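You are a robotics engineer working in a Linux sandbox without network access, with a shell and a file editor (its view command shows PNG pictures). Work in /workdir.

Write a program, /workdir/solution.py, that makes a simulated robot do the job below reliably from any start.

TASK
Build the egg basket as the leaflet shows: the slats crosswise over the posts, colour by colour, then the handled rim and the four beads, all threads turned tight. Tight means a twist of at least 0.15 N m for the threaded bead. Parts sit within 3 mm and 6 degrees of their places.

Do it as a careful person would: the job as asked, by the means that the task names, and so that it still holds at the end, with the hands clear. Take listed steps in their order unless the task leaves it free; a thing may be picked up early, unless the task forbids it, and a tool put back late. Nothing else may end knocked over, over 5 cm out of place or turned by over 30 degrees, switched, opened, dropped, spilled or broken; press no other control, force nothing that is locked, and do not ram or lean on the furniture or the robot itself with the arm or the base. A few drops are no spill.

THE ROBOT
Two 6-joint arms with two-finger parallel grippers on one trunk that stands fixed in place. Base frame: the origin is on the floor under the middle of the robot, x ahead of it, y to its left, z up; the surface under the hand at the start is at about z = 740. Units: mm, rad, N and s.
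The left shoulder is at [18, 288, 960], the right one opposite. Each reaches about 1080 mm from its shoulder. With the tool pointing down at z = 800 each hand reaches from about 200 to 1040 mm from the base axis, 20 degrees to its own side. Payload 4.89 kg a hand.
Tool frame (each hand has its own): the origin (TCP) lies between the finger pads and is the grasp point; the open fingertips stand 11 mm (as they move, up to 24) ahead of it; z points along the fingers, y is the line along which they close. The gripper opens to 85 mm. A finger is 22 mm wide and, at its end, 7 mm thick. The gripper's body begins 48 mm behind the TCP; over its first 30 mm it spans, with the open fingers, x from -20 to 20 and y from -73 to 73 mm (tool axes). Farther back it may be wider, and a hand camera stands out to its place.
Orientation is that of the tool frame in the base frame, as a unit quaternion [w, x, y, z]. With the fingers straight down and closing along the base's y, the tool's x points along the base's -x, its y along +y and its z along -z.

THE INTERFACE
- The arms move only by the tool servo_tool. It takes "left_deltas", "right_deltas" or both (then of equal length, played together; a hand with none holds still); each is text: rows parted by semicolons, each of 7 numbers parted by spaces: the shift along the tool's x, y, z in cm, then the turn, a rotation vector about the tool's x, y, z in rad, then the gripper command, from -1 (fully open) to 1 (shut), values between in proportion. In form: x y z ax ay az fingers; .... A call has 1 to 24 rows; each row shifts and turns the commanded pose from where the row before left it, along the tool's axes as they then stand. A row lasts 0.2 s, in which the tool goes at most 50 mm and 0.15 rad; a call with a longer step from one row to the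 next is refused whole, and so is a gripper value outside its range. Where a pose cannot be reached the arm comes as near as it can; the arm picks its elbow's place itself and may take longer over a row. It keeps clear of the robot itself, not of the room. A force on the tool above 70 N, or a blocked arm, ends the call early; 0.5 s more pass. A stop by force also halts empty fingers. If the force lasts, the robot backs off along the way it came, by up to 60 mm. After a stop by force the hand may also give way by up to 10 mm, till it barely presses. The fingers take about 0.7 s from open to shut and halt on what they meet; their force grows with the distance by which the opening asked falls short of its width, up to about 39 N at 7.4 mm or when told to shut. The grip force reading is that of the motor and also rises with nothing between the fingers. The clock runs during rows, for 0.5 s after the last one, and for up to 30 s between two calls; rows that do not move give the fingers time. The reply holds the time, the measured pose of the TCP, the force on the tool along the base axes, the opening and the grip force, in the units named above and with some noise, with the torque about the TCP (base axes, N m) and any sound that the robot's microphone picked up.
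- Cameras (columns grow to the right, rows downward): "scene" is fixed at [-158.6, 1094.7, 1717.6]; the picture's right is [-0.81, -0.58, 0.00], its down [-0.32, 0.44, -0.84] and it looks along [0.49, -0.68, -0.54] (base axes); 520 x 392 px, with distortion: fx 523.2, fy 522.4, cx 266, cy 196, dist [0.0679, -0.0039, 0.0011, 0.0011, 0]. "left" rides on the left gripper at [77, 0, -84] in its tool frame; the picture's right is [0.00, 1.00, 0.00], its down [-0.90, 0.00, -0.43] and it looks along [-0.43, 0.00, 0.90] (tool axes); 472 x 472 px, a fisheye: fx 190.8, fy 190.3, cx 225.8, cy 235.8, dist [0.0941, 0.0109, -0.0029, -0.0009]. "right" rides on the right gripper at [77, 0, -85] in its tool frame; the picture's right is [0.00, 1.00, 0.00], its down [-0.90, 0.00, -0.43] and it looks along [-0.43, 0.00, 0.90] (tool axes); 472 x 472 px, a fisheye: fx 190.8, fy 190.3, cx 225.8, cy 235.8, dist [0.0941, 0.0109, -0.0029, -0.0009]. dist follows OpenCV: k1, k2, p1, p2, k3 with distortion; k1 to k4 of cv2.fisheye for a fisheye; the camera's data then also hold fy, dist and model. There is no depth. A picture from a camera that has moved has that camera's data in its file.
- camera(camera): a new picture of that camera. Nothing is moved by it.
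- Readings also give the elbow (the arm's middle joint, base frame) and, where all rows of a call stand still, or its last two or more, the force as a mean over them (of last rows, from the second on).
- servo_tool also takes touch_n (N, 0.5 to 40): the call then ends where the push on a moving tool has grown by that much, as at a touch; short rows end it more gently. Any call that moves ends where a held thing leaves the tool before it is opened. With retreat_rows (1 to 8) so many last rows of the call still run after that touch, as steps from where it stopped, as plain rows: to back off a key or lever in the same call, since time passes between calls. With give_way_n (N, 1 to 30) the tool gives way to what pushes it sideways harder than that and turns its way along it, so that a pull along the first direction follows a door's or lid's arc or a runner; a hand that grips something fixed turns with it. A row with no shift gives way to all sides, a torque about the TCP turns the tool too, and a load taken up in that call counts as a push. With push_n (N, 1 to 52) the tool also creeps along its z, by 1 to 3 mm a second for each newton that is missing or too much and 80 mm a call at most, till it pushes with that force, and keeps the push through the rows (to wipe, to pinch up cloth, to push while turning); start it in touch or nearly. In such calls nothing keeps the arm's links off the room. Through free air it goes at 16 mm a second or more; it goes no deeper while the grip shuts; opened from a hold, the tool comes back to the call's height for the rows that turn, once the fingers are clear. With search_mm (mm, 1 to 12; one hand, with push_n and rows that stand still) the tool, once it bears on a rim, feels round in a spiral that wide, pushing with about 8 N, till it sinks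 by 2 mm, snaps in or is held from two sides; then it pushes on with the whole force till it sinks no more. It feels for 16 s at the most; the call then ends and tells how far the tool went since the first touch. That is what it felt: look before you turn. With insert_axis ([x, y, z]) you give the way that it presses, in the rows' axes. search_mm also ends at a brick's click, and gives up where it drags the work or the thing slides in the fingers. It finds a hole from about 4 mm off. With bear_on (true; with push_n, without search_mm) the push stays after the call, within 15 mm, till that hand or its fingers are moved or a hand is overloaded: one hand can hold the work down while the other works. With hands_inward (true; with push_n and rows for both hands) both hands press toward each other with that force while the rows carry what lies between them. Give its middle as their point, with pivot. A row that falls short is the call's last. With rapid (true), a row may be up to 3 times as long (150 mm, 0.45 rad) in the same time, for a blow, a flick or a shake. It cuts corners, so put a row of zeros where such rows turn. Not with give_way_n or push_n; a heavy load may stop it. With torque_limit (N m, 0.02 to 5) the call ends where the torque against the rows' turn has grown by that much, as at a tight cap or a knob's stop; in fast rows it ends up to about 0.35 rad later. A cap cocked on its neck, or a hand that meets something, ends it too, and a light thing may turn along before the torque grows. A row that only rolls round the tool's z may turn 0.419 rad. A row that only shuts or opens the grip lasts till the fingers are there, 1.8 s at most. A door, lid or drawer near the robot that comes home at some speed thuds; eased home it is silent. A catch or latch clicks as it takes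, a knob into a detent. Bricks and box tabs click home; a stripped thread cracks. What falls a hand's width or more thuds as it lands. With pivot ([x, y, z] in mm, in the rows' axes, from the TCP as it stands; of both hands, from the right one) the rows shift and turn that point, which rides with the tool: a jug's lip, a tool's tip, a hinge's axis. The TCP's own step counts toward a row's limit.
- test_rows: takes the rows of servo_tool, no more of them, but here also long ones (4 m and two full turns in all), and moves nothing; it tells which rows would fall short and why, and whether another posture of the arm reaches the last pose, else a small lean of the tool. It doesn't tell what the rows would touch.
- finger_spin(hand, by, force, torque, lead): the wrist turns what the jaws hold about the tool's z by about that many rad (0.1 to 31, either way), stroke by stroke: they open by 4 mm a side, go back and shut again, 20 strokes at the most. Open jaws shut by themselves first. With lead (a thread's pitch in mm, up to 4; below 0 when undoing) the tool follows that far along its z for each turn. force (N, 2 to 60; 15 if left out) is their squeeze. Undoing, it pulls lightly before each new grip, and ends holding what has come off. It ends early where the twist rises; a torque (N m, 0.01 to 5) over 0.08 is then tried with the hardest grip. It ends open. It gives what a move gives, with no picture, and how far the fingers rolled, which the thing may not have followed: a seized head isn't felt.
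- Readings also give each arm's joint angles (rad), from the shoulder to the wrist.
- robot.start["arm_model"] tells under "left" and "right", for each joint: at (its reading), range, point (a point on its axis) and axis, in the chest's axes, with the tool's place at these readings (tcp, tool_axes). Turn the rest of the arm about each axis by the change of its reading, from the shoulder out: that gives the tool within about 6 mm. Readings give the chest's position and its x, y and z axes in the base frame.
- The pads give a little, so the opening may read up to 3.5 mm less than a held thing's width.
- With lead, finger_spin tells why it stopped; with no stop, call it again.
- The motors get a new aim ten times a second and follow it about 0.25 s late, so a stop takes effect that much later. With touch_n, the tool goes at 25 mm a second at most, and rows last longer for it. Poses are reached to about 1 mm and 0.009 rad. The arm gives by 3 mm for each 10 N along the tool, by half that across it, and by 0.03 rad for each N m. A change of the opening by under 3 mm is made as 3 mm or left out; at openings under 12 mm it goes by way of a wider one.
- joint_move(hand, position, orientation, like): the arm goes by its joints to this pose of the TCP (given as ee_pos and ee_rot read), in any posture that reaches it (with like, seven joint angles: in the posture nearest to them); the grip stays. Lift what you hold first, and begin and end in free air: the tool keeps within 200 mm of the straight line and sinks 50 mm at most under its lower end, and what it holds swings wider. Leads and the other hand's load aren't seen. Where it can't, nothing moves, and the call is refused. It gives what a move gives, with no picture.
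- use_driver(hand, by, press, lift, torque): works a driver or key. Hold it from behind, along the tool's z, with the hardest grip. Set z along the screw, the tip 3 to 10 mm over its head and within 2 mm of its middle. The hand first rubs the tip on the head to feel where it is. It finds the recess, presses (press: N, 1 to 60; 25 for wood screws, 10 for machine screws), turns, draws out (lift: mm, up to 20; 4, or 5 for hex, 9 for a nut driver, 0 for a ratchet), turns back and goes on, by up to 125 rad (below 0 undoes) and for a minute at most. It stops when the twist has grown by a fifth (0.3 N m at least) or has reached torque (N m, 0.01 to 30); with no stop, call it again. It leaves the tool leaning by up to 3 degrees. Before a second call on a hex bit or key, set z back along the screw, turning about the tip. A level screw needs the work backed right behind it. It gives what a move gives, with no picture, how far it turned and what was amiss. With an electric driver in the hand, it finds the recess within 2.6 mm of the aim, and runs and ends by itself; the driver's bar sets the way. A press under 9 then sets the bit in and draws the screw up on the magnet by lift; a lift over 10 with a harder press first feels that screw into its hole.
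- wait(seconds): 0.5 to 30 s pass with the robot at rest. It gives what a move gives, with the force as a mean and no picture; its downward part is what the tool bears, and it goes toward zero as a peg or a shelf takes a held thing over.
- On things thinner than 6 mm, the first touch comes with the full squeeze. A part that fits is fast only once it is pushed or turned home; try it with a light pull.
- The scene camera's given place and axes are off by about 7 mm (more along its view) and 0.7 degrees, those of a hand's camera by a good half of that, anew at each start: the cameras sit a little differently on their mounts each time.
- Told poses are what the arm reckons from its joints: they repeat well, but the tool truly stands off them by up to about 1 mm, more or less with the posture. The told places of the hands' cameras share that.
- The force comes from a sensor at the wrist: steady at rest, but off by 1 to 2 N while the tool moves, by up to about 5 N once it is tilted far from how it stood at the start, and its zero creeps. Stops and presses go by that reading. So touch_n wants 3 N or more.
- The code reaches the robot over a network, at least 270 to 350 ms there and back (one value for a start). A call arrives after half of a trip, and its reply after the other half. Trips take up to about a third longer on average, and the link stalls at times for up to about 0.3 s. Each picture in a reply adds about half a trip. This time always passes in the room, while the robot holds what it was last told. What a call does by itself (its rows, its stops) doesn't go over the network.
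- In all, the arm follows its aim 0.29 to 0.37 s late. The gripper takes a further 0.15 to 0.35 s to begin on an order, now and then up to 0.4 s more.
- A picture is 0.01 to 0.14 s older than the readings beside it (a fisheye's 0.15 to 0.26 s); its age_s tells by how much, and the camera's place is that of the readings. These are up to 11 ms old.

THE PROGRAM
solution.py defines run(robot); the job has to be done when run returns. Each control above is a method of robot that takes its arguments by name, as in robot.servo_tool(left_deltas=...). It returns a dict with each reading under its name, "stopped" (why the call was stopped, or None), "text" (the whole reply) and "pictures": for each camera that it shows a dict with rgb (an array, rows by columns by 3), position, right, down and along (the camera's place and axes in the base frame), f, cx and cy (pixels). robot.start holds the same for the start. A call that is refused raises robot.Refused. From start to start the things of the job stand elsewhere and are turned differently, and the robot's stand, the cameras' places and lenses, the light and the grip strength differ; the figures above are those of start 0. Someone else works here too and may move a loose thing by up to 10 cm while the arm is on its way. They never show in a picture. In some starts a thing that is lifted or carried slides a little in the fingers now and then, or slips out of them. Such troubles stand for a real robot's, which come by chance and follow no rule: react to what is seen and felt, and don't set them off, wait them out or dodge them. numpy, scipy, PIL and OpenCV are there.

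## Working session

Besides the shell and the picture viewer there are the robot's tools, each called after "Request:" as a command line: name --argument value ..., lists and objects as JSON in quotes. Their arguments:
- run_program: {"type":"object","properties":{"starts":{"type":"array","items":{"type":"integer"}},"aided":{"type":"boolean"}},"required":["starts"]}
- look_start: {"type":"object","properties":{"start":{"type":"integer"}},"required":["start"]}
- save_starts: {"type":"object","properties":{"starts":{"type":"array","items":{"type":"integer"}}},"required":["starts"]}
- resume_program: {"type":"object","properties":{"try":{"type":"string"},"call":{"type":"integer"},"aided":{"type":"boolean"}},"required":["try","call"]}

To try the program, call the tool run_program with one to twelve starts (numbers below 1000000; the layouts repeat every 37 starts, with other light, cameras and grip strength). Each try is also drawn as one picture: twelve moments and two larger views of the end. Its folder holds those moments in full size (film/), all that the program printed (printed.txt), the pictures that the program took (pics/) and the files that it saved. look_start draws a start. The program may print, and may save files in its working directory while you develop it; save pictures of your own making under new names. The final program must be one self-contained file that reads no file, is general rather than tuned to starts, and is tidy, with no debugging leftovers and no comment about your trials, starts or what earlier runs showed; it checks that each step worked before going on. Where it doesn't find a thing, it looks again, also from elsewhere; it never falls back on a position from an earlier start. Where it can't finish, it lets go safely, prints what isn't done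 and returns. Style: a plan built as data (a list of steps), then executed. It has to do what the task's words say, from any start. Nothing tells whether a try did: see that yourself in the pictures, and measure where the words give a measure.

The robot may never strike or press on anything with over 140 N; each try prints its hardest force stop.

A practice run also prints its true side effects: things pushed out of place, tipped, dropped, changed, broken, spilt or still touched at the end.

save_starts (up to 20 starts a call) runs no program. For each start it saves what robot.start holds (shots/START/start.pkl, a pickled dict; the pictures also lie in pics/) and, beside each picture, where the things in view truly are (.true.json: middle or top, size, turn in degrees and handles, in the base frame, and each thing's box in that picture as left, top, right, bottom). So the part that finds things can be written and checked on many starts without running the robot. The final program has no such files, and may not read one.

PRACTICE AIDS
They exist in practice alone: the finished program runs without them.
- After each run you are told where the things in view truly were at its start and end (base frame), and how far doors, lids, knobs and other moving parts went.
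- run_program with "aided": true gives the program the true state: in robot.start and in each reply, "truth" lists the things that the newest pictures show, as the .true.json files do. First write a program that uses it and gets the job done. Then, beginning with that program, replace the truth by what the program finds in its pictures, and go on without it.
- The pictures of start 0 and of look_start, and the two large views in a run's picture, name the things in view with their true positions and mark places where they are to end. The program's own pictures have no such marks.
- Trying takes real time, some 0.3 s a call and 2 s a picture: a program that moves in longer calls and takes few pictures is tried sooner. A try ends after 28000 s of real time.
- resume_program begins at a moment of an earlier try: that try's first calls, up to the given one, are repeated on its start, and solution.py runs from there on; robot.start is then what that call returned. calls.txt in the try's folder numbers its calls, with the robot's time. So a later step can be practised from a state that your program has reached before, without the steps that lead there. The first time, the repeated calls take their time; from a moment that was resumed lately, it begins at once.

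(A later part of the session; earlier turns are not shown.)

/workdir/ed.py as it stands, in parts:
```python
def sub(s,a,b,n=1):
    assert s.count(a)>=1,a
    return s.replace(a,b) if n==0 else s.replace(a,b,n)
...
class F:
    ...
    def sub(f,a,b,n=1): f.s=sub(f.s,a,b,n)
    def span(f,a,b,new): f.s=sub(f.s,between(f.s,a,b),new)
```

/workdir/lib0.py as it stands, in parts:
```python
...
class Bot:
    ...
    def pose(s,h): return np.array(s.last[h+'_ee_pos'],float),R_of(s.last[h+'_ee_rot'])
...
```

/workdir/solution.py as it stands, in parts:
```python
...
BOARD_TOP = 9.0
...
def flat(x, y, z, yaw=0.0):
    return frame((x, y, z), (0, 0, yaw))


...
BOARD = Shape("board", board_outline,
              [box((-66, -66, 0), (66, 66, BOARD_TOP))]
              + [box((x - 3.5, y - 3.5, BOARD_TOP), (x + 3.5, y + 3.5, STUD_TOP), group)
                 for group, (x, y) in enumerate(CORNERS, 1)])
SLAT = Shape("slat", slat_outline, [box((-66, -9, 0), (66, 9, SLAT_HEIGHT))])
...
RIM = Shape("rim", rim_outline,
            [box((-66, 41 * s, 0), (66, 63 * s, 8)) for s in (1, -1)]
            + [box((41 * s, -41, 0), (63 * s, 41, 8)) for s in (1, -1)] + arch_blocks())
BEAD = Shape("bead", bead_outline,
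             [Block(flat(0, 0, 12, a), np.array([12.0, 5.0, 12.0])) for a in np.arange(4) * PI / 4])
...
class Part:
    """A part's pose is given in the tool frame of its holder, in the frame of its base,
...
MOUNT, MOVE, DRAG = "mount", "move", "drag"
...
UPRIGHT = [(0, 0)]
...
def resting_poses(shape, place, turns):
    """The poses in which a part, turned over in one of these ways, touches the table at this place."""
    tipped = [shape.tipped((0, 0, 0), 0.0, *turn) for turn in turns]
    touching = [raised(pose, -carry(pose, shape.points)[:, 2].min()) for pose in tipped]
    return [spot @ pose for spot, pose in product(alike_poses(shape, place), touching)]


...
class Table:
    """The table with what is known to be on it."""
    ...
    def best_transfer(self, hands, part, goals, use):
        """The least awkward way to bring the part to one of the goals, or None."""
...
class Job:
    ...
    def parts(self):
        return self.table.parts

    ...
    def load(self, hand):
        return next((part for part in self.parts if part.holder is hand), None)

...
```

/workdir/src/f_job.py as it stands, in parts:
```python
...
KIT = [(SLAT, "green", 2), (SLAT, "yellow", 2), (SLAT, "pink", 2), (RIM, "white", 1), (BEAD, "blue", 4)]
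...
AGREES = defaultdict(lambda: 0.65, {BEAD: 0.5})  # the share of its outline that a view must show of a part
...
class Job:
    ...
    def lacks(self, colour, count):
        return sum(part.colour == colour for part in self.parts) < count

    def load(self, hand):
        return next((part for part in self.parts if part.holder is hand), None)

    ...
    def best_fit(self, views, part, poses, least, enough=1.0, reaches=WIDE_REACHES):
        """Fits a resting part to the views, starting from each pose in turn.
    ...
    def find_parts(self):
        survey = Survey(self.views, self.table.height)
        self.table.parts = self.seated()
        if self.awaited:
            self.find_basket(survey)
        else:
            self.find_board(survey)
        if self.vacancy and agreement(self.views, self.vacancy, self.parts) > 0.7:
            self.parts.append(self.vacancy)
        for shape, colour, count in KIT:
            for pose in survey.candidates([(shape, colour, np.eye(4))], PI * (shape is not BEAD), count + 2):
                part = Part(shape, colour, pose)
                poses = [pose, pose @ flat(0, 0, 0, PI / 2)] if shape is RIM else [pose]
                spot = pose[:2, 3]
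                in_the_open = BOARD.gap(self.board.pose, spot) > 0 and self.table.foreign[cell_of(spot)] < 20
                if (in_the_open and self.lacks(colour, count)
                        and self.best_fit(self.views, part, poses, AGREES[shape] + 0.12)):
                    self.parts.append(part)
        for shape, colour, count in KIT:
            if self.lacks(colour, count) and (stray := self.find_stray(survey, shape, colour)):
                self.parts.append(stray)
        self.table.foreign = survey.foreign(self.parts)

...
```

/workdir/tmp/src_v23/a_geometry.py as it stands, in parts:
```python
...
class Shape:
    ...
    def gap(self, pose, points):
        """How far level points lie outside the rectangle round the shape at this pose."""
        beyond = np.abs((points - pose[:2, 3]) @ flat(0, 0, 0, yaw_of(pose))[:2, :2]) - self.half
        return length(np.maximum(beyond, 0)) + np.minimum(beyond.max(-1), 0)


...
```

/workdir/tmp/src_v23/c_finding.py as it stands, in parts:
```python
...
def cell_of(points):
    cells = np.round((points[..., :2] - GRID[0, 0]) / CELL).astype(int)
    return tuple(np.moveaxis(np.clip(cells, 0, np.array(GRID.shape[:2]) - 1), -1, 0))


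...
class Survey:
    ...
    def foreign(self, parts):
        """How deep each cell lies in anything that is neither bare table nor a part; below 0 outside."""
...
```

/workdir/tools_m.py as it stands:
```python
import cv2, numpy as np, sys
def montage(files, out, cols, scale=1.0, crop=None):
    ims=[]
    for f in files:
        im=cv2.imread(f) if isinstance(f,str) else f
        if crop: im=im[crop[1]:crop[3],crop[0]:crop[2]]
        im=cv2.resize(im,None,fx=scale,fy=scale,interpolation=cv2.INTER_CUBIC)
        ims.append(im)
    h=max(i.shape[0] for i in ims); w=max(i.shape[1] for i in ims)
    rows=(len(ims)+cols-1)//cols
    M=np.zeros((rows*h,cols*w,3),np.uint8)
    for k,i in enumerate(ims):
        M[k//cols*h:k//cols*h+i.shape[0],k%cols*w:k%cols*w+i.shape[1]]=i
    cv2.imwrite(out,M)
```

```bash
cd /workdir && cat > t23.py <<'E'
import types,sys,numpy as np,pickle
from replay import *
for run,upto in (('027_start7',338),('027_start4',460)):
    src=open(f'runs/{run}/solution.py').read().split('import pickle, traceback')[0]
    m=types.ModuleType('sol'); sys.modules['sol']=m; ns=m.__dict__; exec(compile(src,'sol','exec'),ns)
    globals().update({k:v for k,v in ns.items() if not k.startswith('__')})
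    log,states=pickle.load(open(f'runs/{run}/log2.pkl','rb'))
    class R:
        class Refused(Exception): pass
        start=pickle.load(open(f'runs/{run}/start.pkl','rb'))
    j=Job(R()); name,st=states[max(k for k in states if k<upto)]
    j.table.height=st['height']; j.table.foreign=st['foreign'].astype(float)
    sh={x.name:x for x in(BOARD,SLAT,RIM,BEAD)}
    j.table.parts=[Part(sh[n],c,p) for n,c,p,b,t in st['parts']]; j.board=[p for p in j.parts if p.shape is BOARD][0]
    for p,q in zip(j.parts,st['parts']):
        if q[3]: p.base=j.board
    bead=Part(BEAD,'blue',np.eye(4)); j.parts.append(bead)
    goal=resting_poses(BEAD,flat(580,280,j.table.height),UPRIGHT)+resting_poses(BEAD,flat(580,-280,j.table.height),UPRIGHT)
    fa=Table.fouls_arm
    print(run,name)
    for y in range(0,31,6):
        row=''
        for x in range(-30,31,6):
            bead.pose=j.board.pose@flat(x,y,BOARD_TOP)
            Table.fouls_arm=fa; a=j.table.best_transfer(j.hands,bead,goal,MOVE) is not None
            Table.fouls_arm=lambda *k:False; b=a or j.table.best_transfer(j.hands,bead,goal,MOVE) is not None
            row+='#' if a else '+' if b else '.'
        print('%3d'%y,row,flush=True)
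    break
E
time python3 t23.py
```

```text
Traceback (most recent call last):
  File "/workdir/t23.py", line 7, in <module>
    log,states=pickle.load(open(f'runs/{run}/log2.pkl','rb'))
                           ~~~~^^^^^^^^^^^^^^^^^^^^^^^^^^^^^
FileNotFoundError: [Errno 2] No such file or directory: 'runs/<function run at 0x7fa53a5725c0>/log2.pkl'

real	0m0.676s
user	0m0.540s
sys	0m0.086s
```

```bash
cd /workdir && sed -i 's/for run,upto/for RUN,upto/; s/{run}/{RUN}/g; s/print(run,name)/print(RUN,name)/' t23.py && time python3 t23.py
```

```text
027_start7 start the far right bead
  0 ...........
  6 ...........
 12 ...........
 18 ...........
 24 ...........
 30 ...........
real	5m29.173s
user	5m23.983s
sys	0m0.079s
```

```bash
cd /workdir && cat src/a_geometry.py
```

```text
"""Builds the egg basket: three layers of slats, the handled rim and four threaded beads.

Parts are found by colour in the hand cameras' pictures and placed exactly by fitting their
known outlines to the pictures' edges. Lengths are in mm, angles in rad, poses are 4 x 4 matrices.
"""
from collections import defaultdict
from dataclasses import dataclass
from functools import cache
from itertools import product

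import cv2
import numpy as np
from scipy.ndimage import gaussian_filter1d, maximum_filter1d
from scipy.spatial.transform import Rotation

PI = np.pi

# The kit. Every part has its origin in the middle of its underside.
POST = 52.0            # posts and holes lie this far from the middle
BOARD_TOP = 9.0
SHOULDER_TOP = 52.0    # where a wooden post ends and its threaded stud begins
STUD_TOP = 63.0
SLAT_WIDTH = 18.0
SLAT_HEIGHT = 12.0
RIM_HEIGHT = 98.0
BEAD_HEIGHT = 24.0
BEAD_SEAT = 53.0       # the top of the rim's plate in the finished basket
HOLE_RADIUS = 4.75
CORNERS = [(sx * POST, sy * POST) for sx, sy in product((1, -1), repeat=2)]


class Trouble(Exception):
    """A step did not work out."""


# ---------------------------------------------------------------- poses

def frame(position=(0, 0, 0), turn=(0, 0, 0)):
    pose = np.eye(4)
    pose[:3, :3] = Rotation.from_rotvec(turn).as_matrix()
    pose[:3, 3] = position
    return pose


def flat(x, y, z, yaw=0.0):
    return frame((x, y, z), (0, 0, yaw))


def twist(six):
    return frame(six[:3], six[3:])


def inverse(pose):
    return np.linalg.inv(pose)


def carry(pose, points):
    return np.asarray(points, float) @ pose[:3, :3].T + pose[:3, 3]


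def turn_of(pose):
    return Rotation.from_matrix(pose[:3, :3]).as_rotvec()


def yaw_of(pose):
    return np.arctan2(-pose[0, 1], pose[1, 1])


def lean_of(pose):
    """The angle between the pose's z axis and the upward direction."""
    return np.arccos(np.clip(pose[2, 2], -1, 1))


def raised(pose, by):
    return frame((0, 0, by)) @ pose


def backed(tool, by):
    return tool @ frame((0, 0, -by))


def rolled(tool, angle):
    return tool @ frame(turn=(0, 0, angle))


def wrap(angle, period=2 * PI):
    return (angle + period / 2) % period - period / 2


def length(vectors):
    return np.linalg.norm(vectors, axis=-1)


def unit(vectors):
    return vectors / (length(vectors)[..., None] + 1e-12)


def apart(one, other):
    """The level distance between two poses."""
    return length(one[:2, 3] - other[:2, 3])


DOWN = frame(turn=(0, PI, 0))
UP = np.array([0.0, 0.0, 1.0])


def pointing_down(x, y, z, yaw=0.0, lean=0.0):
    """A tool pose with the fingers down, or leaning away from the camera's side."""
    return flat(x, y, z, yaw) @ frame(turn=(0, -lean, 0)) @ DOWN


# ---------------------------------------------------------------- shapes

@dataclass
class Block:
    """A box that stands for some solid piece; a piece hides no edge of its own group."""
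    pose: np.ndarray
    half: np.ndarray
    group: int = 0

    def distance(self, points):
        beyond = np.abs(carry(inverse(self.pose), points)) - self.half
        return length(np.maximum(beyond, 0)) + np.minimum(beyond.max(-1), 0)

    def hides(self, points, eye, margin):
        back = inverse(self.pose)
        start = carry(back, points)
        way = carry(back, eye) - start + 1e-9
        one, other = (-self.half - margin - start) / way, (self.half + margin - start) / way
        enter, leave = np.minimum(one, other).max(1), np.maximum(one, other).min(1)
        return (enter < leave) & (leave > 0) & (enter < 1)

    def points(self, spacing=6.0):
        axes = [np.linspace(-h, h, int(np.ceil(2 * h / spacing)) + 1) for h in self.half]
        return carry(self.pose, np.stack(np.meshgrid(*axes), -1).reshape(-1, 3))


def box(low, high, group=0):
    low, high = np.array(low, float), np.array(high, float)
    return Block(frame((low + high) / 2), np.abs(high - low) / 2, group)


def edge(points, tangents, weight=1.0, group=0):
    """Edge samples as rows of point, tangent, weight and group."""
    rows = np.empty((len(points), 8))
    rows[:, :3], rows[:, 3:6], rows[:, 6], rows[:, 7] = points, tangents, weight, group
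    return rows


def along(start, end, spacing):
    start, end = np.array(start, float), np.array(end, float)
    count = max(2, round(length(end - start) / spacing))
    return start + np.linspace(0, 1, count)[:, None] * (end - start), unit(end - start)


def wall_edges(start, end, height, eye, spacing=5.0):
    """The upper and, if the wall is in view, the lower edge of a wall that faces to the right."""
    foot, tangent = along((*start, 0), (*end, 0), spacing)
    top = foot + height * UP
    outward = np.cross(tangent, UP)
    if (eye - top[0]) @ outward <= 0:
        return [edge(top, tangent)]
    width = length(np.cross(unit(top - eye), unit(foot - eye)) @ tangent[:, None])
    weight = np.where((width > 0.002) & (width < 0.016), 0.3, 0.8)
    return [edge(top, tangent, weight), edge(foot, tangent, weight)]


def ring_edge(x, y, z, radius, weight=1.0, count=12):
    angle = np.arange(count) * 2 * PI / count
    spoke = np.stack([np.cos(angle), np.sin(angle), 0 * angle], 1)
    return edge((x, y, z) + radius * spoke, np.cross(UP, spoke), weight)


def rod_edges(x, y, radius, low, high, eye, group, weight=1.0):
    side = radius * unit(np.cross(UP, eye - (x, y, 0)))
    return [edge(*along((x, y, low) + s * side, (x, y, high) + s * side, 3.0), weight, group)
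            for s in (1, -1)]


def quarter_turns(points):
    return [carry(flat(0, 0, 0, k * PI / 2), points) for k in range(4)]


def board_outline(eye, rounding=2.0):
    edges = []
    inner = 66 - rounding
    for start, end in quarter_turns([(inner, -60, 0), (inner, 60, 0)]):
        core, tangent = along(start, end, 4.0)
        outward = np.cross(tangent, UP)
        side_seen = (eye - start) @ outward > rounding
        core[:, 2] = rounding if side_seen else BOARD_TOP - rounding
        normal = unit(np.cross(tangent, eye - core))
        edges.append(edge(core + rounding * normal, tangent, 0.6 if side_seen else 1.0))
    for group, (x, y) in enumerate(CORNERS, 1):
        edges += rod_edges(x, y, 4.0, BOARD_TOP + 5, SHOULDER_TOP - 2, eye, group)
        edges += rod_edges(x, y, 3.0, SHOULDER_TOP + 3, STUD_TOP - 2, eye, group, 0.7)
    return edges


def bar_outline(eye, half_width=SLAT_HEIGHT / 2, height=SLAT_WIDTH):
    edges = []
    for s in (1, -1):
        edges += wall_edges((63 * s, half_width * s), (-63 * s, half_width * s), height, eye)
        edges += wall_edges((66 * s, (3 - half_width) * s), (66 * s, (half_width - 3) * s), height, eye, 3.0)
    return edges


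def slat_outline(eye):
    holes = [ring_edge(x, 0, SLAT_HEIGHT, HOLE_RADIUS) for x in (POST, -POST)]
    return bar_outline(eye, SLAT_WIDTH / 2, SLAT_HEIGHT) + holes


def rim_outline(eye):
    edges = [ring_edge(x, y, 8, HOLE_RADIUS) for x, y in CORNERS]
    for s in (1, -1):
        for start, end in [((63, 63), (-63, 63)), ((-38, 41), (38, 41)), ((41, 38), (41, -38)),
                           ((63, -38), (63, 38)), ((66, 44), (66, 60)), ((66, -60), (66, -44))]:
            edges += wall_edges(s * np.array(start), s * np.array(end), 8, eye, 6.0)
        angle = np.linspace(0, PI, 25)
        spoke = np.stack([np.cos(angle), 0 * angle, np.sin(angle)], 1)
        arch = (0, 8 * s, 44) + 54 * spoke
        seen = ((eye - arch) * spoke).sum(1) > 5
        edges.append(edge(arch[seen], np.cross((0, 1, 0), spoke[seen]), 0.7, 1))
    return edges


BEAD_PROFILE = np.array([(8.5, -12.0), (11.6, -8.3), (12.8, -4.0),  # radius, height from the middle
                         (12.7, 5.0), (11.7, 8.0), (9.3, 10.5), (7.0, 12.0)])


def bead_outline(eye, count=32):
    middle = np.array([0, 0, BEAD_HEIGHT / 2])
    sight = unit(eye - middle)
    across = unit(np.cross(sight, (0.6, 0.8, 0.0) if abs(sight[2]) > 0.99 else UP))
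    angle = (np.arange(count)[:, None] + 0.5) * 2 * PI / count
    spoke = np.cos(angle) * across + np.sin(angle) * np.cross(sight, across)
    slant = 14.0 / length(eye - middle)
    normal = np.sqrt(1 - slant ** 2) * spoke + slant * sight
    farthest = (np.stack([length(normal[:, :2]), normal[:, 2]], 1) @ BEAD_PROFILE.T).argmax(1)
    radius, height = BEAD_PROFILE[farthest].T
    edges = [edge(middle + np.column_stack([radius[:, None] * unit(normal[:, :2]), height]), np.cross(sight, spoke))]
    if abs(sight[2]) > 0.3:
        radius, height = BEAD_PROFILE[-1 if sight[2] > 0 else 0]
        face = ring_edge(0, 0, middle[2] + height, radius, count=16)
        edges.append(face[face[:, :2] @ sight[:2] > -1.0])
    return edges


def arch_blocks():
    legs = [box((50 * s, -8, 8), (54 * s, 8, 44), 1) for s in (1, -1)]
    bow = [Block(frame((0, 0, 44), (0, -a, 0)) @ frame((52, 0, 0)), np.array([2.0, 8.0, 8.5]), 1)
           for a in (np.arange(10) + 0.5) * PI / 10]
    return legs + bow


class Shape:
    def __init__(self, name, outline, blocks):
        self.name, self.outline, self.blocks = name, outline, blocks
        self.points = np.vstack([block.points() for block in blocks])
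        self.half = self.points[:, :2].max(0)
        self.middle = self.points[:, 2].max() / 2 * UP

    def tipped(self, middle, yaw=0.0, pitch=0.0, roll=0.0):
        """The pose with the shape's middle at this point, turned about x, then y, then the upright."""
        return flat(*middle, yaw) @ frame(turn=(0, pitch, 0)) @ frame(turn=(roll, 0, 0)) @ frame(-self.middle)

    def gap(self, pose, points):
        """How far level points lie outside the rectangle round the shape at this pose."""
        beyond = np.abs((points - pose[:2, 3]) @ flat(0, 0, 0, yaw_of(pose))[:2, :2]) - self.half
        return length(np.maximum(beyond, 0)) + np.minimum(beyond.max(-1), 0)


BOARD = Shape("board", board_outline,
              [box((-66, -66, 0), (66, 66, BOARD_TOP))]
              + [box((x - 3.5, y - 3.5, BOARD_TOP), (x + 3.5, y + 3.5, STUD_TOP), group)
                 for group, (x, y) in enumerate(CORNERS, 1)])
SLAT = Shape("slat", slat_outline, [box((-66, -9, 0), (66, 9, SLAT_HEIGHT))])
SLAT_ON_EDGE = Shape("slat", bar_outline, [box((-66, -6, 0), (66, 6, SLAT_WIDTH))])
RIM = Shape("rim", rim_outline,
            [box((-66, 41 * s, 0), (66, 63 * s, 8)) for s in (1, -1)]
            + [box((41 * s, -41, 0), (63 * s, 41, 8)) for s in (1, -1)] + arch_blocks())
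BEAD = Shape("bead", bead_outline,
             [Block(flat(0, 0, 12, a), np.array([12.0, 5.0, 12.0])) for a in np.arange(4) * PI / 4])


def fingertip(opening):
    """How far the fingertips stand ahead of the TCP; they swing on 57.5 mm links."""
    return np.sqrt(57.5 ** 2 - (opening / 2 - 5.5) ** 2) - 33.0


def finger_blocks(opening):
    """The fingers, their links and the palm, in the tool frame."""
    gap, tip = opening / 2, fingertip(opening)
    blocks = [box((-20, -45, -54), (20, 45, -70)), box((-38, -45, -62), (38, 45, -150))]
    for s in (1, -1):
        blocks += [box((-11, s * gap, tip), (11, s * (gap + 8), tip - 20)),
                   box((-11, s * gap, tip - 20), (11, s * (gap + 14), tip - 38)),
                   box((-14, s * gap, tip - 38), (14, s * (gap + 22), tip - 46)),
                   box((-20, s * (gap - 2), tip - 46), (20, s * (gap + 20), -62))]
        wrist = np.array([0, s * (gap + 26), tip - 51])
        knuckle = np.array([0, s * (58 + opening / 20), -65 - opening / 4])
        way = wrist - knuckle
        blocks.append(Block(frame((wrist + knuckle) / 2, (-np.arctan2(way[1], way[2]), 0, 0)),
                            np.array([14.0, 7.0, length(way) / 2 + 6])))
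    return blocks


CAMERA_BLOCK = box((30, -24, -66), (100, 24, -125))
WRIST_BLOCK = box((-60, -60, -170), (60, 60, -320))


@dataclass(eq=False)
class Part:
    """A part's pose is given in the tool frame of its holder, in the frame of its base,
    or else in the robot's base frame."""
    shape: Shape
    colour: str
    pose: np.ndarray
    holder: object = None
    base: object = None

    def place(self, tool=None):
        if self.holder is not None:
            return (self.holder.pose if tool is None else tool) @ self.pose
        return self.pose if self.base is None else self.base.pose @ self.pose

    def points(self):
        return carry(self.place(), self.shape.points)

    def middle(self):
        return carry(self.place(), self.shape.middle)

    def fills(self, other):
        """Whether this part lies in the room that the other one takes up."""
        points = carry(inverse(other.place()), self.points())
        return np.min([block.distance(points) for block in other.shape.blocks], axis=0).max() < 4.0

    def __str__(self):
        return f"{self.colour} {self.shape.name}"
```

```bash
cd /workdir && tail -22 runs/027_start4/diag.txt | cut -c1-230; echo; grep -n "examine\|FAULT\|TROUBLE" runs/027_start5/diag.txt | cut -c1-200 | sed -n '6,24p'; echo; grep -n "examine\|FAULT\|TROUBLE" runs/027_start[23]/diag.txt | cut -c1-200
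```

```text
[595 1602] TROUBLE in set_right : neither hand can get at the stray blue bead
[612 1662]   track wood board True [0.92] (589.0 5.0 739.2|0.0 0.0 0.3)
[622 1701]   find_stray blue (False, '(595.7 17.6 748.3|0.0 0.0 0.0)') ag [0.69 0.92 0.29 0.88 0.66 0.66 0.66]
[622 1701]   find_parts wo(589 5) bl(957 -191) bl(596 18) ag 0.92 0.86 0.71
[622 1701] TROUBLE in set_right : neither hand can get at the stray blue bead
[639 1762]   track wood board True [0.88] (589.1 5.0 739.2|0.0 0.0 0.1)
[649 1802]   find_stray blue (False, '(595.5 17.5 748.0|0.0 0.0 0.0)') ag [0.66 0.88 0.26 0.89 0.66 0.66 0.66]
[649 1802]   find_parts wo(589 5) bl(957 -190) bl(596 18) ag 0.87 0.83 0.65
[649 1802] TROUBLE in set_right : neither hand can get at the stray blue bead
[666 1862]   track wood board True [0.86] (589.1 5.2 739.2|0.0 0.0 0.3)
[676 1900]   find_stray blue (False, '(595.7 17.8 748.3|0.0 0.0 0.0)') ag [0.66 0.86 0.25 0.87 0.66 0.66 0.66]
[676 1900]   find_parts wo(589 5) bl(957 -190) bl(596 18) ag 0.84 0.79 0.64
[676 1900] TROUBLE in set_right : neither hand can get at the stray blue bead
[693 1961]   track wood board True [0.9] (589.0 5.0 739.2|0.0 0.0 0.2)
[703 2001]   find_stray blue (False, '(595.8 17.9 748.5|0.0 0.0 0.0)') ag [0.66 0.9  0.32 0.91 0.69 0.69 0.69]
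[703 2001]   find_parts wo(589 5) bl(958 -190) bl(596 18) ag 0.90 0.86 0.61
[703 2001] TROUBLE in set_right : neither hand can get at the stray blue bead
[720 2061]   track wood board True [0.9] (589.1 5.0 739.2|0.0 0.0 0.3)
[720 2061]   find_parts wo(589 5) bl(957 -190) bl(535 64) ag 0.89 0.86 0.69
[723 2079]   track blue bead True [0.   0.   0.53 0.66 0.  ] (537.5 68.8 739.2|0.0 0.0 -60.0)
[725 2086]   track blue bead True [0.46 0.32 0.73 0.39 0.  ] (533.7 66.3 739.2|0.0 0.0 -59.9)
[727 2091] TROUBLE in take : the fingers closed to 20.3 mm on the blue bead

114:[257 632] TROUBLE in mount : injected
119:[278 691]   examine [ 757. -135.  752.] lean 0 ag [0.95]
123:[288 719] FAULT ('near left', 'seat', (0, 6, 12), (0, 0, 0)) (475.7 71.5 814.7|0.0 0.0 -35.1)
125:[291 726] TROUBLE in mount : injected
129:[315 786] TROUBLE in examine : the blue bead is not where it was
134:[347 878]   examine [836. -96. 752.] lean 0 ag [0.94]
146:[370 935]   examine [ 907. -176.  752.] lean 0 ag [0.98]
158:[393 989]   examine [907. -73. 752.] lean 0 ag [0.33]
169:[413 1034] TROUBLE in make_ready : no blue bead is to be seen
175:[446 1130] TROUBLE in take : the blue bead is not where it was
179:[475 1208] TROUBLE in make_ready : no blue bead is to be seen
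183:[502 1284] TROUBLE in make_ready : no blue bead is to be seen
187:[529 1359] TROUBLE in make_ready : no blue bead is to be seen
193:[561 1456] TROUBLE in take : the blue bead is not where it was
197:[589 1529] TROUBLE in make_ready : no blue bead is to be seen
201:[617 1608] TROUBLE in make_ready : no blue bead is to be seen
205:[644 1682] TROUBLE in make_ready : no blue bead is to be seen
209:[671 1758] TROUBLE in set_right : neither hand can get at the stray blue bead
213:[698 1860] TROUBLE in make_ready : no blue bead is to be seen

runs/027_start2/diag.txt:36:[82 209] FAULT ('second green', 'seat', (0, 1.5, 26), (0, 0, 0)) (482.0 5.9 829.0|0.0 0.0 0.1)
runs/027_start2/diag.txt:37:[85 214] TROUBLE in mount : injected
runs/027_start2/diag.txt:56:[132 322] FAULT ('second yellow', 'seat', (0, -15, 26), (0, 0, 0)) (519.6 59.3 829.0|0.0 0.0 90.8)
runs/027_start2/diag.txt:57:[135 327] TROUBLE in mount : injected
runs/027_start2/diag.txt:84:[203 496] TROUBLE in mount : the left arm did not get through: stopped in row 4 (left hand): the held thing left the tool; the commanded pose is now the measured one
runs/027_start2/diag.txt:121:[290 700] FAULT ('rim', 'seat', (0, 75, 26), (0, 0, 0)) (482.4 134.4 829.0|0.0 0.0 1.2)
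runs/027_start2/diag.txt:122:[293 706] TROUBLE in mount : injected
runs/027_start2/diag.txt:144:[356 857]   examine [819. -81. 752.] lean 0 ag [0.9]
runs/027_start2/diag.txt:156:[379 913]   examine [ 937. -232.  752.] lean 0 ag [0.65]
runs/027_start2/diag.txt:168:[402 967] TROUBLE in examine : the blue bead is not where it was
runs/027_start2/diag.txt:178:[436 1047]   examine [809. -90. 752.] lean 0 ag [0.88]
runs/027_start2/diag.txt:195:[471 1130]   examine [ 824. -136.  752.] lean 0 ag [0.93]
runs/027_start3/diag.txt:24:[61 151] FAULT ('first green', 'seat', (0, 0, 26), (0, 0.2, 0)) (507.6 67.3 828.5|-0.0 11.5 0.4)
runs/027_start3/diag.txt:25:[64 156] TROUBLE in mount : injected
runs/027_start3/diag.txt:80:[166 376] FAULT ('second pink', 'seat', (0, -10, 26), (0, 0, 0)) (511.3 -27.8 828.4|0.0 0.0 1.0)
runs/027_start3/diag.txt:81:[169 381] TROUBLE in mount : injected
runs/027_start3/diag.txt:96:[218 503] TROUBLE in put_on : the right arm did not get through: stopped in row 6 (right hand): the held thing left the tool; the commanded pose is now the measured one
runs/027_start3/diag.txt:128:[291 660]   examine [ 889. -396.  751.] lean 0 ag [0.97]
runs/027_start3/diag.txt:148:[331 738]   examine [ 873. -326.  751.] lean 0 ag [0.96]
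runs/027_start3/diag.txt:152:[341 763] FAULT ('far right', 'seat', (0.3, 0, 6), (0, 0, 0)) (564.2 -37.7 808.4|0.0 0.0 103.9)
runs/027_start3/diag.txt:153:[344 769] TROUBLE in mount : injected
runs/027_start3/diag.txt:158:[367 820]   examine [ 883. -202.  751.] lean 0 ag [0.94]
runs/027_start3/diag.txt:170:[390 872]   examine [908. -91. 751.] lean 0 ag [0.94]
runs/027_start3/diag.txt:174:[400 900] FAULT ('near right', 'seat', (0, 0, 1), (0, 0, 0)) (460.0 -40.3 803.4|0.0 0.0 63.7)
runs/027_start3/diag.txt:175:[403 905] TROUBLE in mount : injected
```

View /workdir/runs/027_start4/film.png

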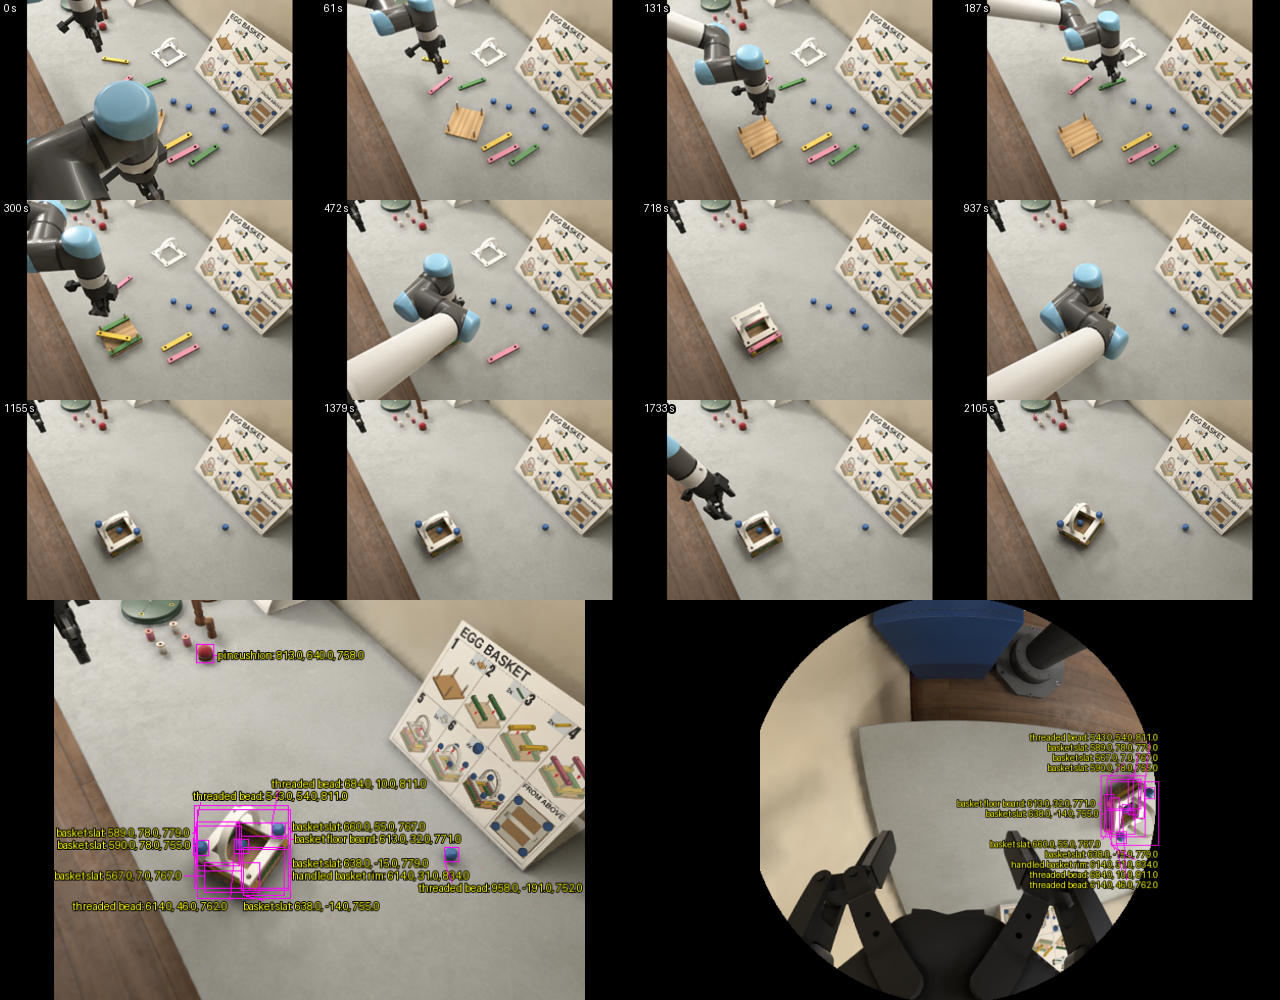

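```bash
cd /workdir && python3 - <<'E'
from ed import *
with F('f') as f:
    f.span("                spot = pose[:2, 3]\n                in_the_open","                    self.parts.append(part)\n        for shape, colour, count in KIT:\n            if self.lacks",
'''                if (self.lacks(colour, count) and self.in_the_open(part)
                        and self.best_fit(self.views, part, poses, AGREES[shape] + 0.12) and self.in_the_open(part)):
''')
    f.sub('''    def load(self, hand):
''','''    def in_the_open(self, part):
        """Whether a part lies clear of the basket and of what does not belong to the kit."""
        spot = part.pose[:2, 3]
        return BOARD.gap(self.board.pose, spot) > 0 and self.table.foreign[cell_of(spot)] < 20

    def load(self, hand):
''')
E
sed -n '/def find_parts/,/def find_board/p' src/f_job.py; cat src/c_finding.py; ./build.sh x_spy.py; awk 'length>120' src/*.py
```

```text
    def find_parts(self):
        survey = Survey(self.views, self.table.height)
        self.table.parts = self.seated()
        if self.awaited:
            self.find_basket(survey)
        else:
            self.find_board(survey)
        if self.vacancy and agreement(self.views, self.vacancy, self.parts) > 0.7:
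            self.parts.append(self.vacancy)
        for shape, colour, count in KIT:
            for pose in survey.candidates([(shape, colour, np.eye(4))], PI * (shape is not BEAD), count + 2):
                part = Part(shape, colour, pose)
                poses = [pose, pose @ flat(0, 0, 0, PI / 2)] if shape is RIM else [pose]
                if (self.lacks(colour, count) and self.in_the_open(part)
                        and self.best_fit(self.views, part, poses, AGREES[shape] + 0.12) and self.in_the_open(part)):
                    self.parts.append(part)
        for shape, colour, count in KIT:
            if self.lacks(colour, count) and (stray := self.find_stray(survey, shape, colour)):
                self.parts.append(stray)
        self.table.foreign = survey.foreign(self.parts)

    def find_board(self, survey):


# ---------------------------------------------------------------- finding parts by colour

CELL = 3.0
GRID = np.stack(np.meshgrid(np.arange(210, 1200, CELL), np.arange(-600, 600, CELL), indexing="ij"), -1)
HUES = {"green": (85, 165), "yellow": (39, 72), "pink": (295, 356), "blue": (195, 245), "wood": (18, 56)}


def disc(diameter):
    return cv2.getStructuringElement(cv2.MORPH_ELLIPSE, (int(diameter / CELL) | 1,) * 2)


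def cell_of(points):
    cells = np.round((points[..., :2] - GRID[0, 0]) / CELL).astype(int)
    return tuple(np.moveaxis(np.clip(cells, 0, np.array(GRID.shape[:2]) - 1), -1, 0))


def level_points(points, height):
    return np.concatenate([points, np.full((*points.shape[:-1], 1), height)], -1)


def stencils(shape, pose):
    """Averaging kernels for the inside of a footprint and for a band round it."""
    steps = np.arange(-38, 39) * CELL
    cells = level_points(np.stack(np.meshgrid(steps, steps, indexing="ij"), -1), pose[2, 3] + 4.0)
    distance = np.min([b.distance(carry(inverse(pose), cells)) for b in shape.blocks if b.group == 0], axis=0)
    masks = distance < 0, (distance > 7) & (distance < 16)
    return [(mask / mask.sum()).astype(np.float32) for mask in masks]


class Survey:
    """Plans of the table, merged from several views, that tell each spot's colour."""

    def __init__(self, views, table):
        self.views, self.table = views, table
        self.plans, self.greys = {}, {}
        self.plan()

    def plan(self, height=6.0):
        """For each colour, the share of the views that show it at each cell of this level."""
        if height not in self.plans:
            cells = level_points(GRID, self.table + height)
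            sums, total = dict.fromkeys([*HUES, "white", "table"], 0.0), 1e-9
            for view in self.views:
                pixels = view.project(cells)
                seen = view.in_field(pixels) & view.past_fingers(cells.reshape(-1, 3), 4.0).reshape(GRID.shape[:2])
                weight = seen * (300 / length(cells - view.camera[:3, 3])) ** 4
                total = total + weight
                light = view.sample(pixels)
                if view not in self.greys:
                    self.greys[view] = np.median(light[(weight > 0.25 * weight.max()) & (GRID[..., 0] > 440)], axis=0)
                for colour, mask in colour_masks(light / self.greys[view], disc(48)).items():
                    sums[colour] = sums[colour] + weight * mask
            self.plans[height] = {colour: (sums[colour] / total).astype(np.float32) for colour in sums}
        return self.plans[height]

    def candidates(self, pieces, period, count, least=0.35):
        """The likeliest poses of a group of pieces, each a shape, a colour and a pose in the group."""
        best, best_yaw = np.zeros(GRID.shape[:2]), np.zeros(GRID.shape[:2])
        for yaw in np.arange(-period / 2, period / 2 + 1e-3, np.radians(5)):
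            score = 0.0
            for shape, colour, pose in pieces:
                inside, band = stencils(shape, flat(0, 0, 0, yaw) @ pose)
                score = score + cv2.filter2D(self.plan(pose[2, 3] + 6.0)[colour], -1, inside - band) / len(pieces)
            if len(pieces) == 1:
                score = score * (0.25 + 0.75 * cv2.filter2D(self.plan()["table"], -1, band))
            best_yaw[score > best] = yaw
            best = np.maximum(best, score)
        poses = []
        while len(poses) < count and best.max() > least:
            cell = np.unravel_index(best.argmax(), best.shape)
            poses.append(flat(*GRID[cell], self.table, best_yaw[cell]))
            best[pieces[0][0].gap(poses[-1], GRID) < 10] = 0
        return poses

    def support(self, colour, parts, foreign):
        """A function that rates points: 1 where the views show this colour on nothing known, 0 on bare table."""
        ratings = {}
        for view in self.views:
            known = np.ones(view.light.shape[:2], np.uint8)
            pixels = view.project(level_points(GRID[foreign < -12], self.table))
            known[tuple(np.int32(pixels[view.in_field(pixels)]).T[::-1])] = 0
            known = cv2.erode(known, np.ones((5, 5)))
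            for part in parts:
                for block in part.shape.blocks if part.colour == colour else ():
                    corners = carry(part.place(), Block(block.pose, block.half + 2).points(20.0))
                    cv2.fillConvexPoly(known, cv2.convexHull(np.int32(view.project(corners))), 1)
            masks = colour_masks(view.light / self.greys[view], disc(130))
            rating = np.where(known, 0.3, 0.4 + 0.6 * masks[colour] - 0.4 * masks["table"])
            ratings[view] = cv2.GaussianBlur(rating.astype(np.float32), (0, 0), 1.0)

        def rate(points):
            total, weights = 0.2, 0.5
            for view, rating in ratings.items():
                pixels = view.project(points).astype(np.float32)
                weight = view.in_field(pixels) * (300 / length(points - view.camera[:3, 3])) ** 2
                total, weights = total + weight * cv2.remap(rating, pixels, None, cv2.INTER_LINEAR), weights + weight
            return total / weights * (points[..., 2] > self.table - 1) * (foreign[cell_of(points)] < 20)
        return rate

    def stray_pose(self, shape, colour, parts, foreign):
        """The pose, however tilted or raised, at which the shape best covers what is left of its colour."""
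        rate, random = self.support(colour, parts, foreign), np.random.default_rng(0)
        spots = random.uniform((300, -540, self.table), (1050, 540, self.table + 110), (800, 800, 3))
        spots = spots.reshape(-1, 3)[np.argsort(-rate(spots).ravel())[:400]]
        points = shape.points[(shape.points[:, 2] == 8) | (shape is not RIM)]  # shaded white looks like the table
        centre = points.mean(0)
        points = 0.97 * (random.choice(points, 120) - centre)
        turns = Rotation.from_euler("zyx", random.normal(0, (PI, 0.3, 0.3), (16000, 3)))
        centres = random.choice(spots, len(turns)) - turns.apply(random.choice(points, len(turns)))
        for spread in 0.85 ** np.arange(16):
            axes = turns.as_matrix().transpose(0, 2, 1)
            score = rate(centres[:, None] + points @ axes).mean(1) * (axes[:, 2, 2] > 0.5)
            best = np.argsort(-score)[:100].repeat(20)
            shift, turn = random.normal(0, spread, (2, len(best), 3)) * (np.arange(len(best)) % 20 > 0)[:, None]
            centres = centres[best] + 6 * shift
            turns = Rotation.from_rotvec(0.12 * turn) * turns[best]
        return frame(centres[0], turns[0].as_rotvec() * (shape is not BEAD)) @ frame(-centre)

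    def foreign(self, parts):
        """How deep each cell lies in anything that is neither bare table nor a part; below 0 outside."""
        covered = cv2.medianBlur((self.plan()["table"] < 0.55).astype(np.uint8), 3)
        for part in parts:
            margin = 35 if part.base or part.pose[2, 3] > self.table + 3 else 14
            covered[part.shape.gap(part.place(), GRID) < margin] = 0
        covered = cv2.morphologyEx(cv2.morphologyEx(covered, cv2.MORPH_CLOSE, disc(26)), cv2.MORPH_OPEN, disc(44))
        inward, outward = (cv2.distanceTransform(mask, cv2.DIST_L2, 5) for mask in (covered, 1 - covered))
        return CELL * (inward - outward)

    def grain_is_crosswise(self, board):
        """Whether the wood's stripes run along the y axis of this pose."""
        steps = np.arange(-42.0, 42.1, 1.0)
        patch = carry(board, level_points(np.stack(np.meshgrid(steps, steps, indexing="ij"), -1), BOARD_TOP))
        stripes = np.zeros(2)
        for view in self.views:
            pixels = view.project(patch)
            if view.in_field(pixels).all() and view.past_fingers(patch.reshape(-1, 3)).all():
                shade = np.log(np.abs(view.sample(pixels)[..., 2]) + 0.01)
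                for axis in (0, 1):
                    profile = np.median(shade, axis)
                    stripes[axis] += np.abs(profile - gaussian_filter1d(profile, 6.0)).mean()
        return stripes[1] > stripes[0]


def colour_masks(light, patch):
    """Sorts light, given as a share of the table's grey, by colour; white things are narrower than the patch."""
    ratio = np.maximum(light, 1e-3) ** (1 / 2.2)
    hue, saturation, value = np.moveaxis(cv2.cvtColor(ratio.astype(np.float32), cv2.COLOR_RGB2HSV), -1, 0)
    masks = {colour: (hue > low) & (hue < high) & (saturation > 0.15) & (value > 0.35)
             for colour, (low, high) in HUES.items()}
    smooth = cv2.blur(value, (2, 2))
    ground = cv2.morphologyEx(smooth, cv2.MORPH_OPEN, patch)
    masks["white"] = (saturation < 0.15) & (smooth > 1.12 * ground) & (value > 1.05)
    masks["table"] = (saturation < 0.12) & (value > 0.55) & (value < 1.2) & ~masks["white"]
    return masks
```

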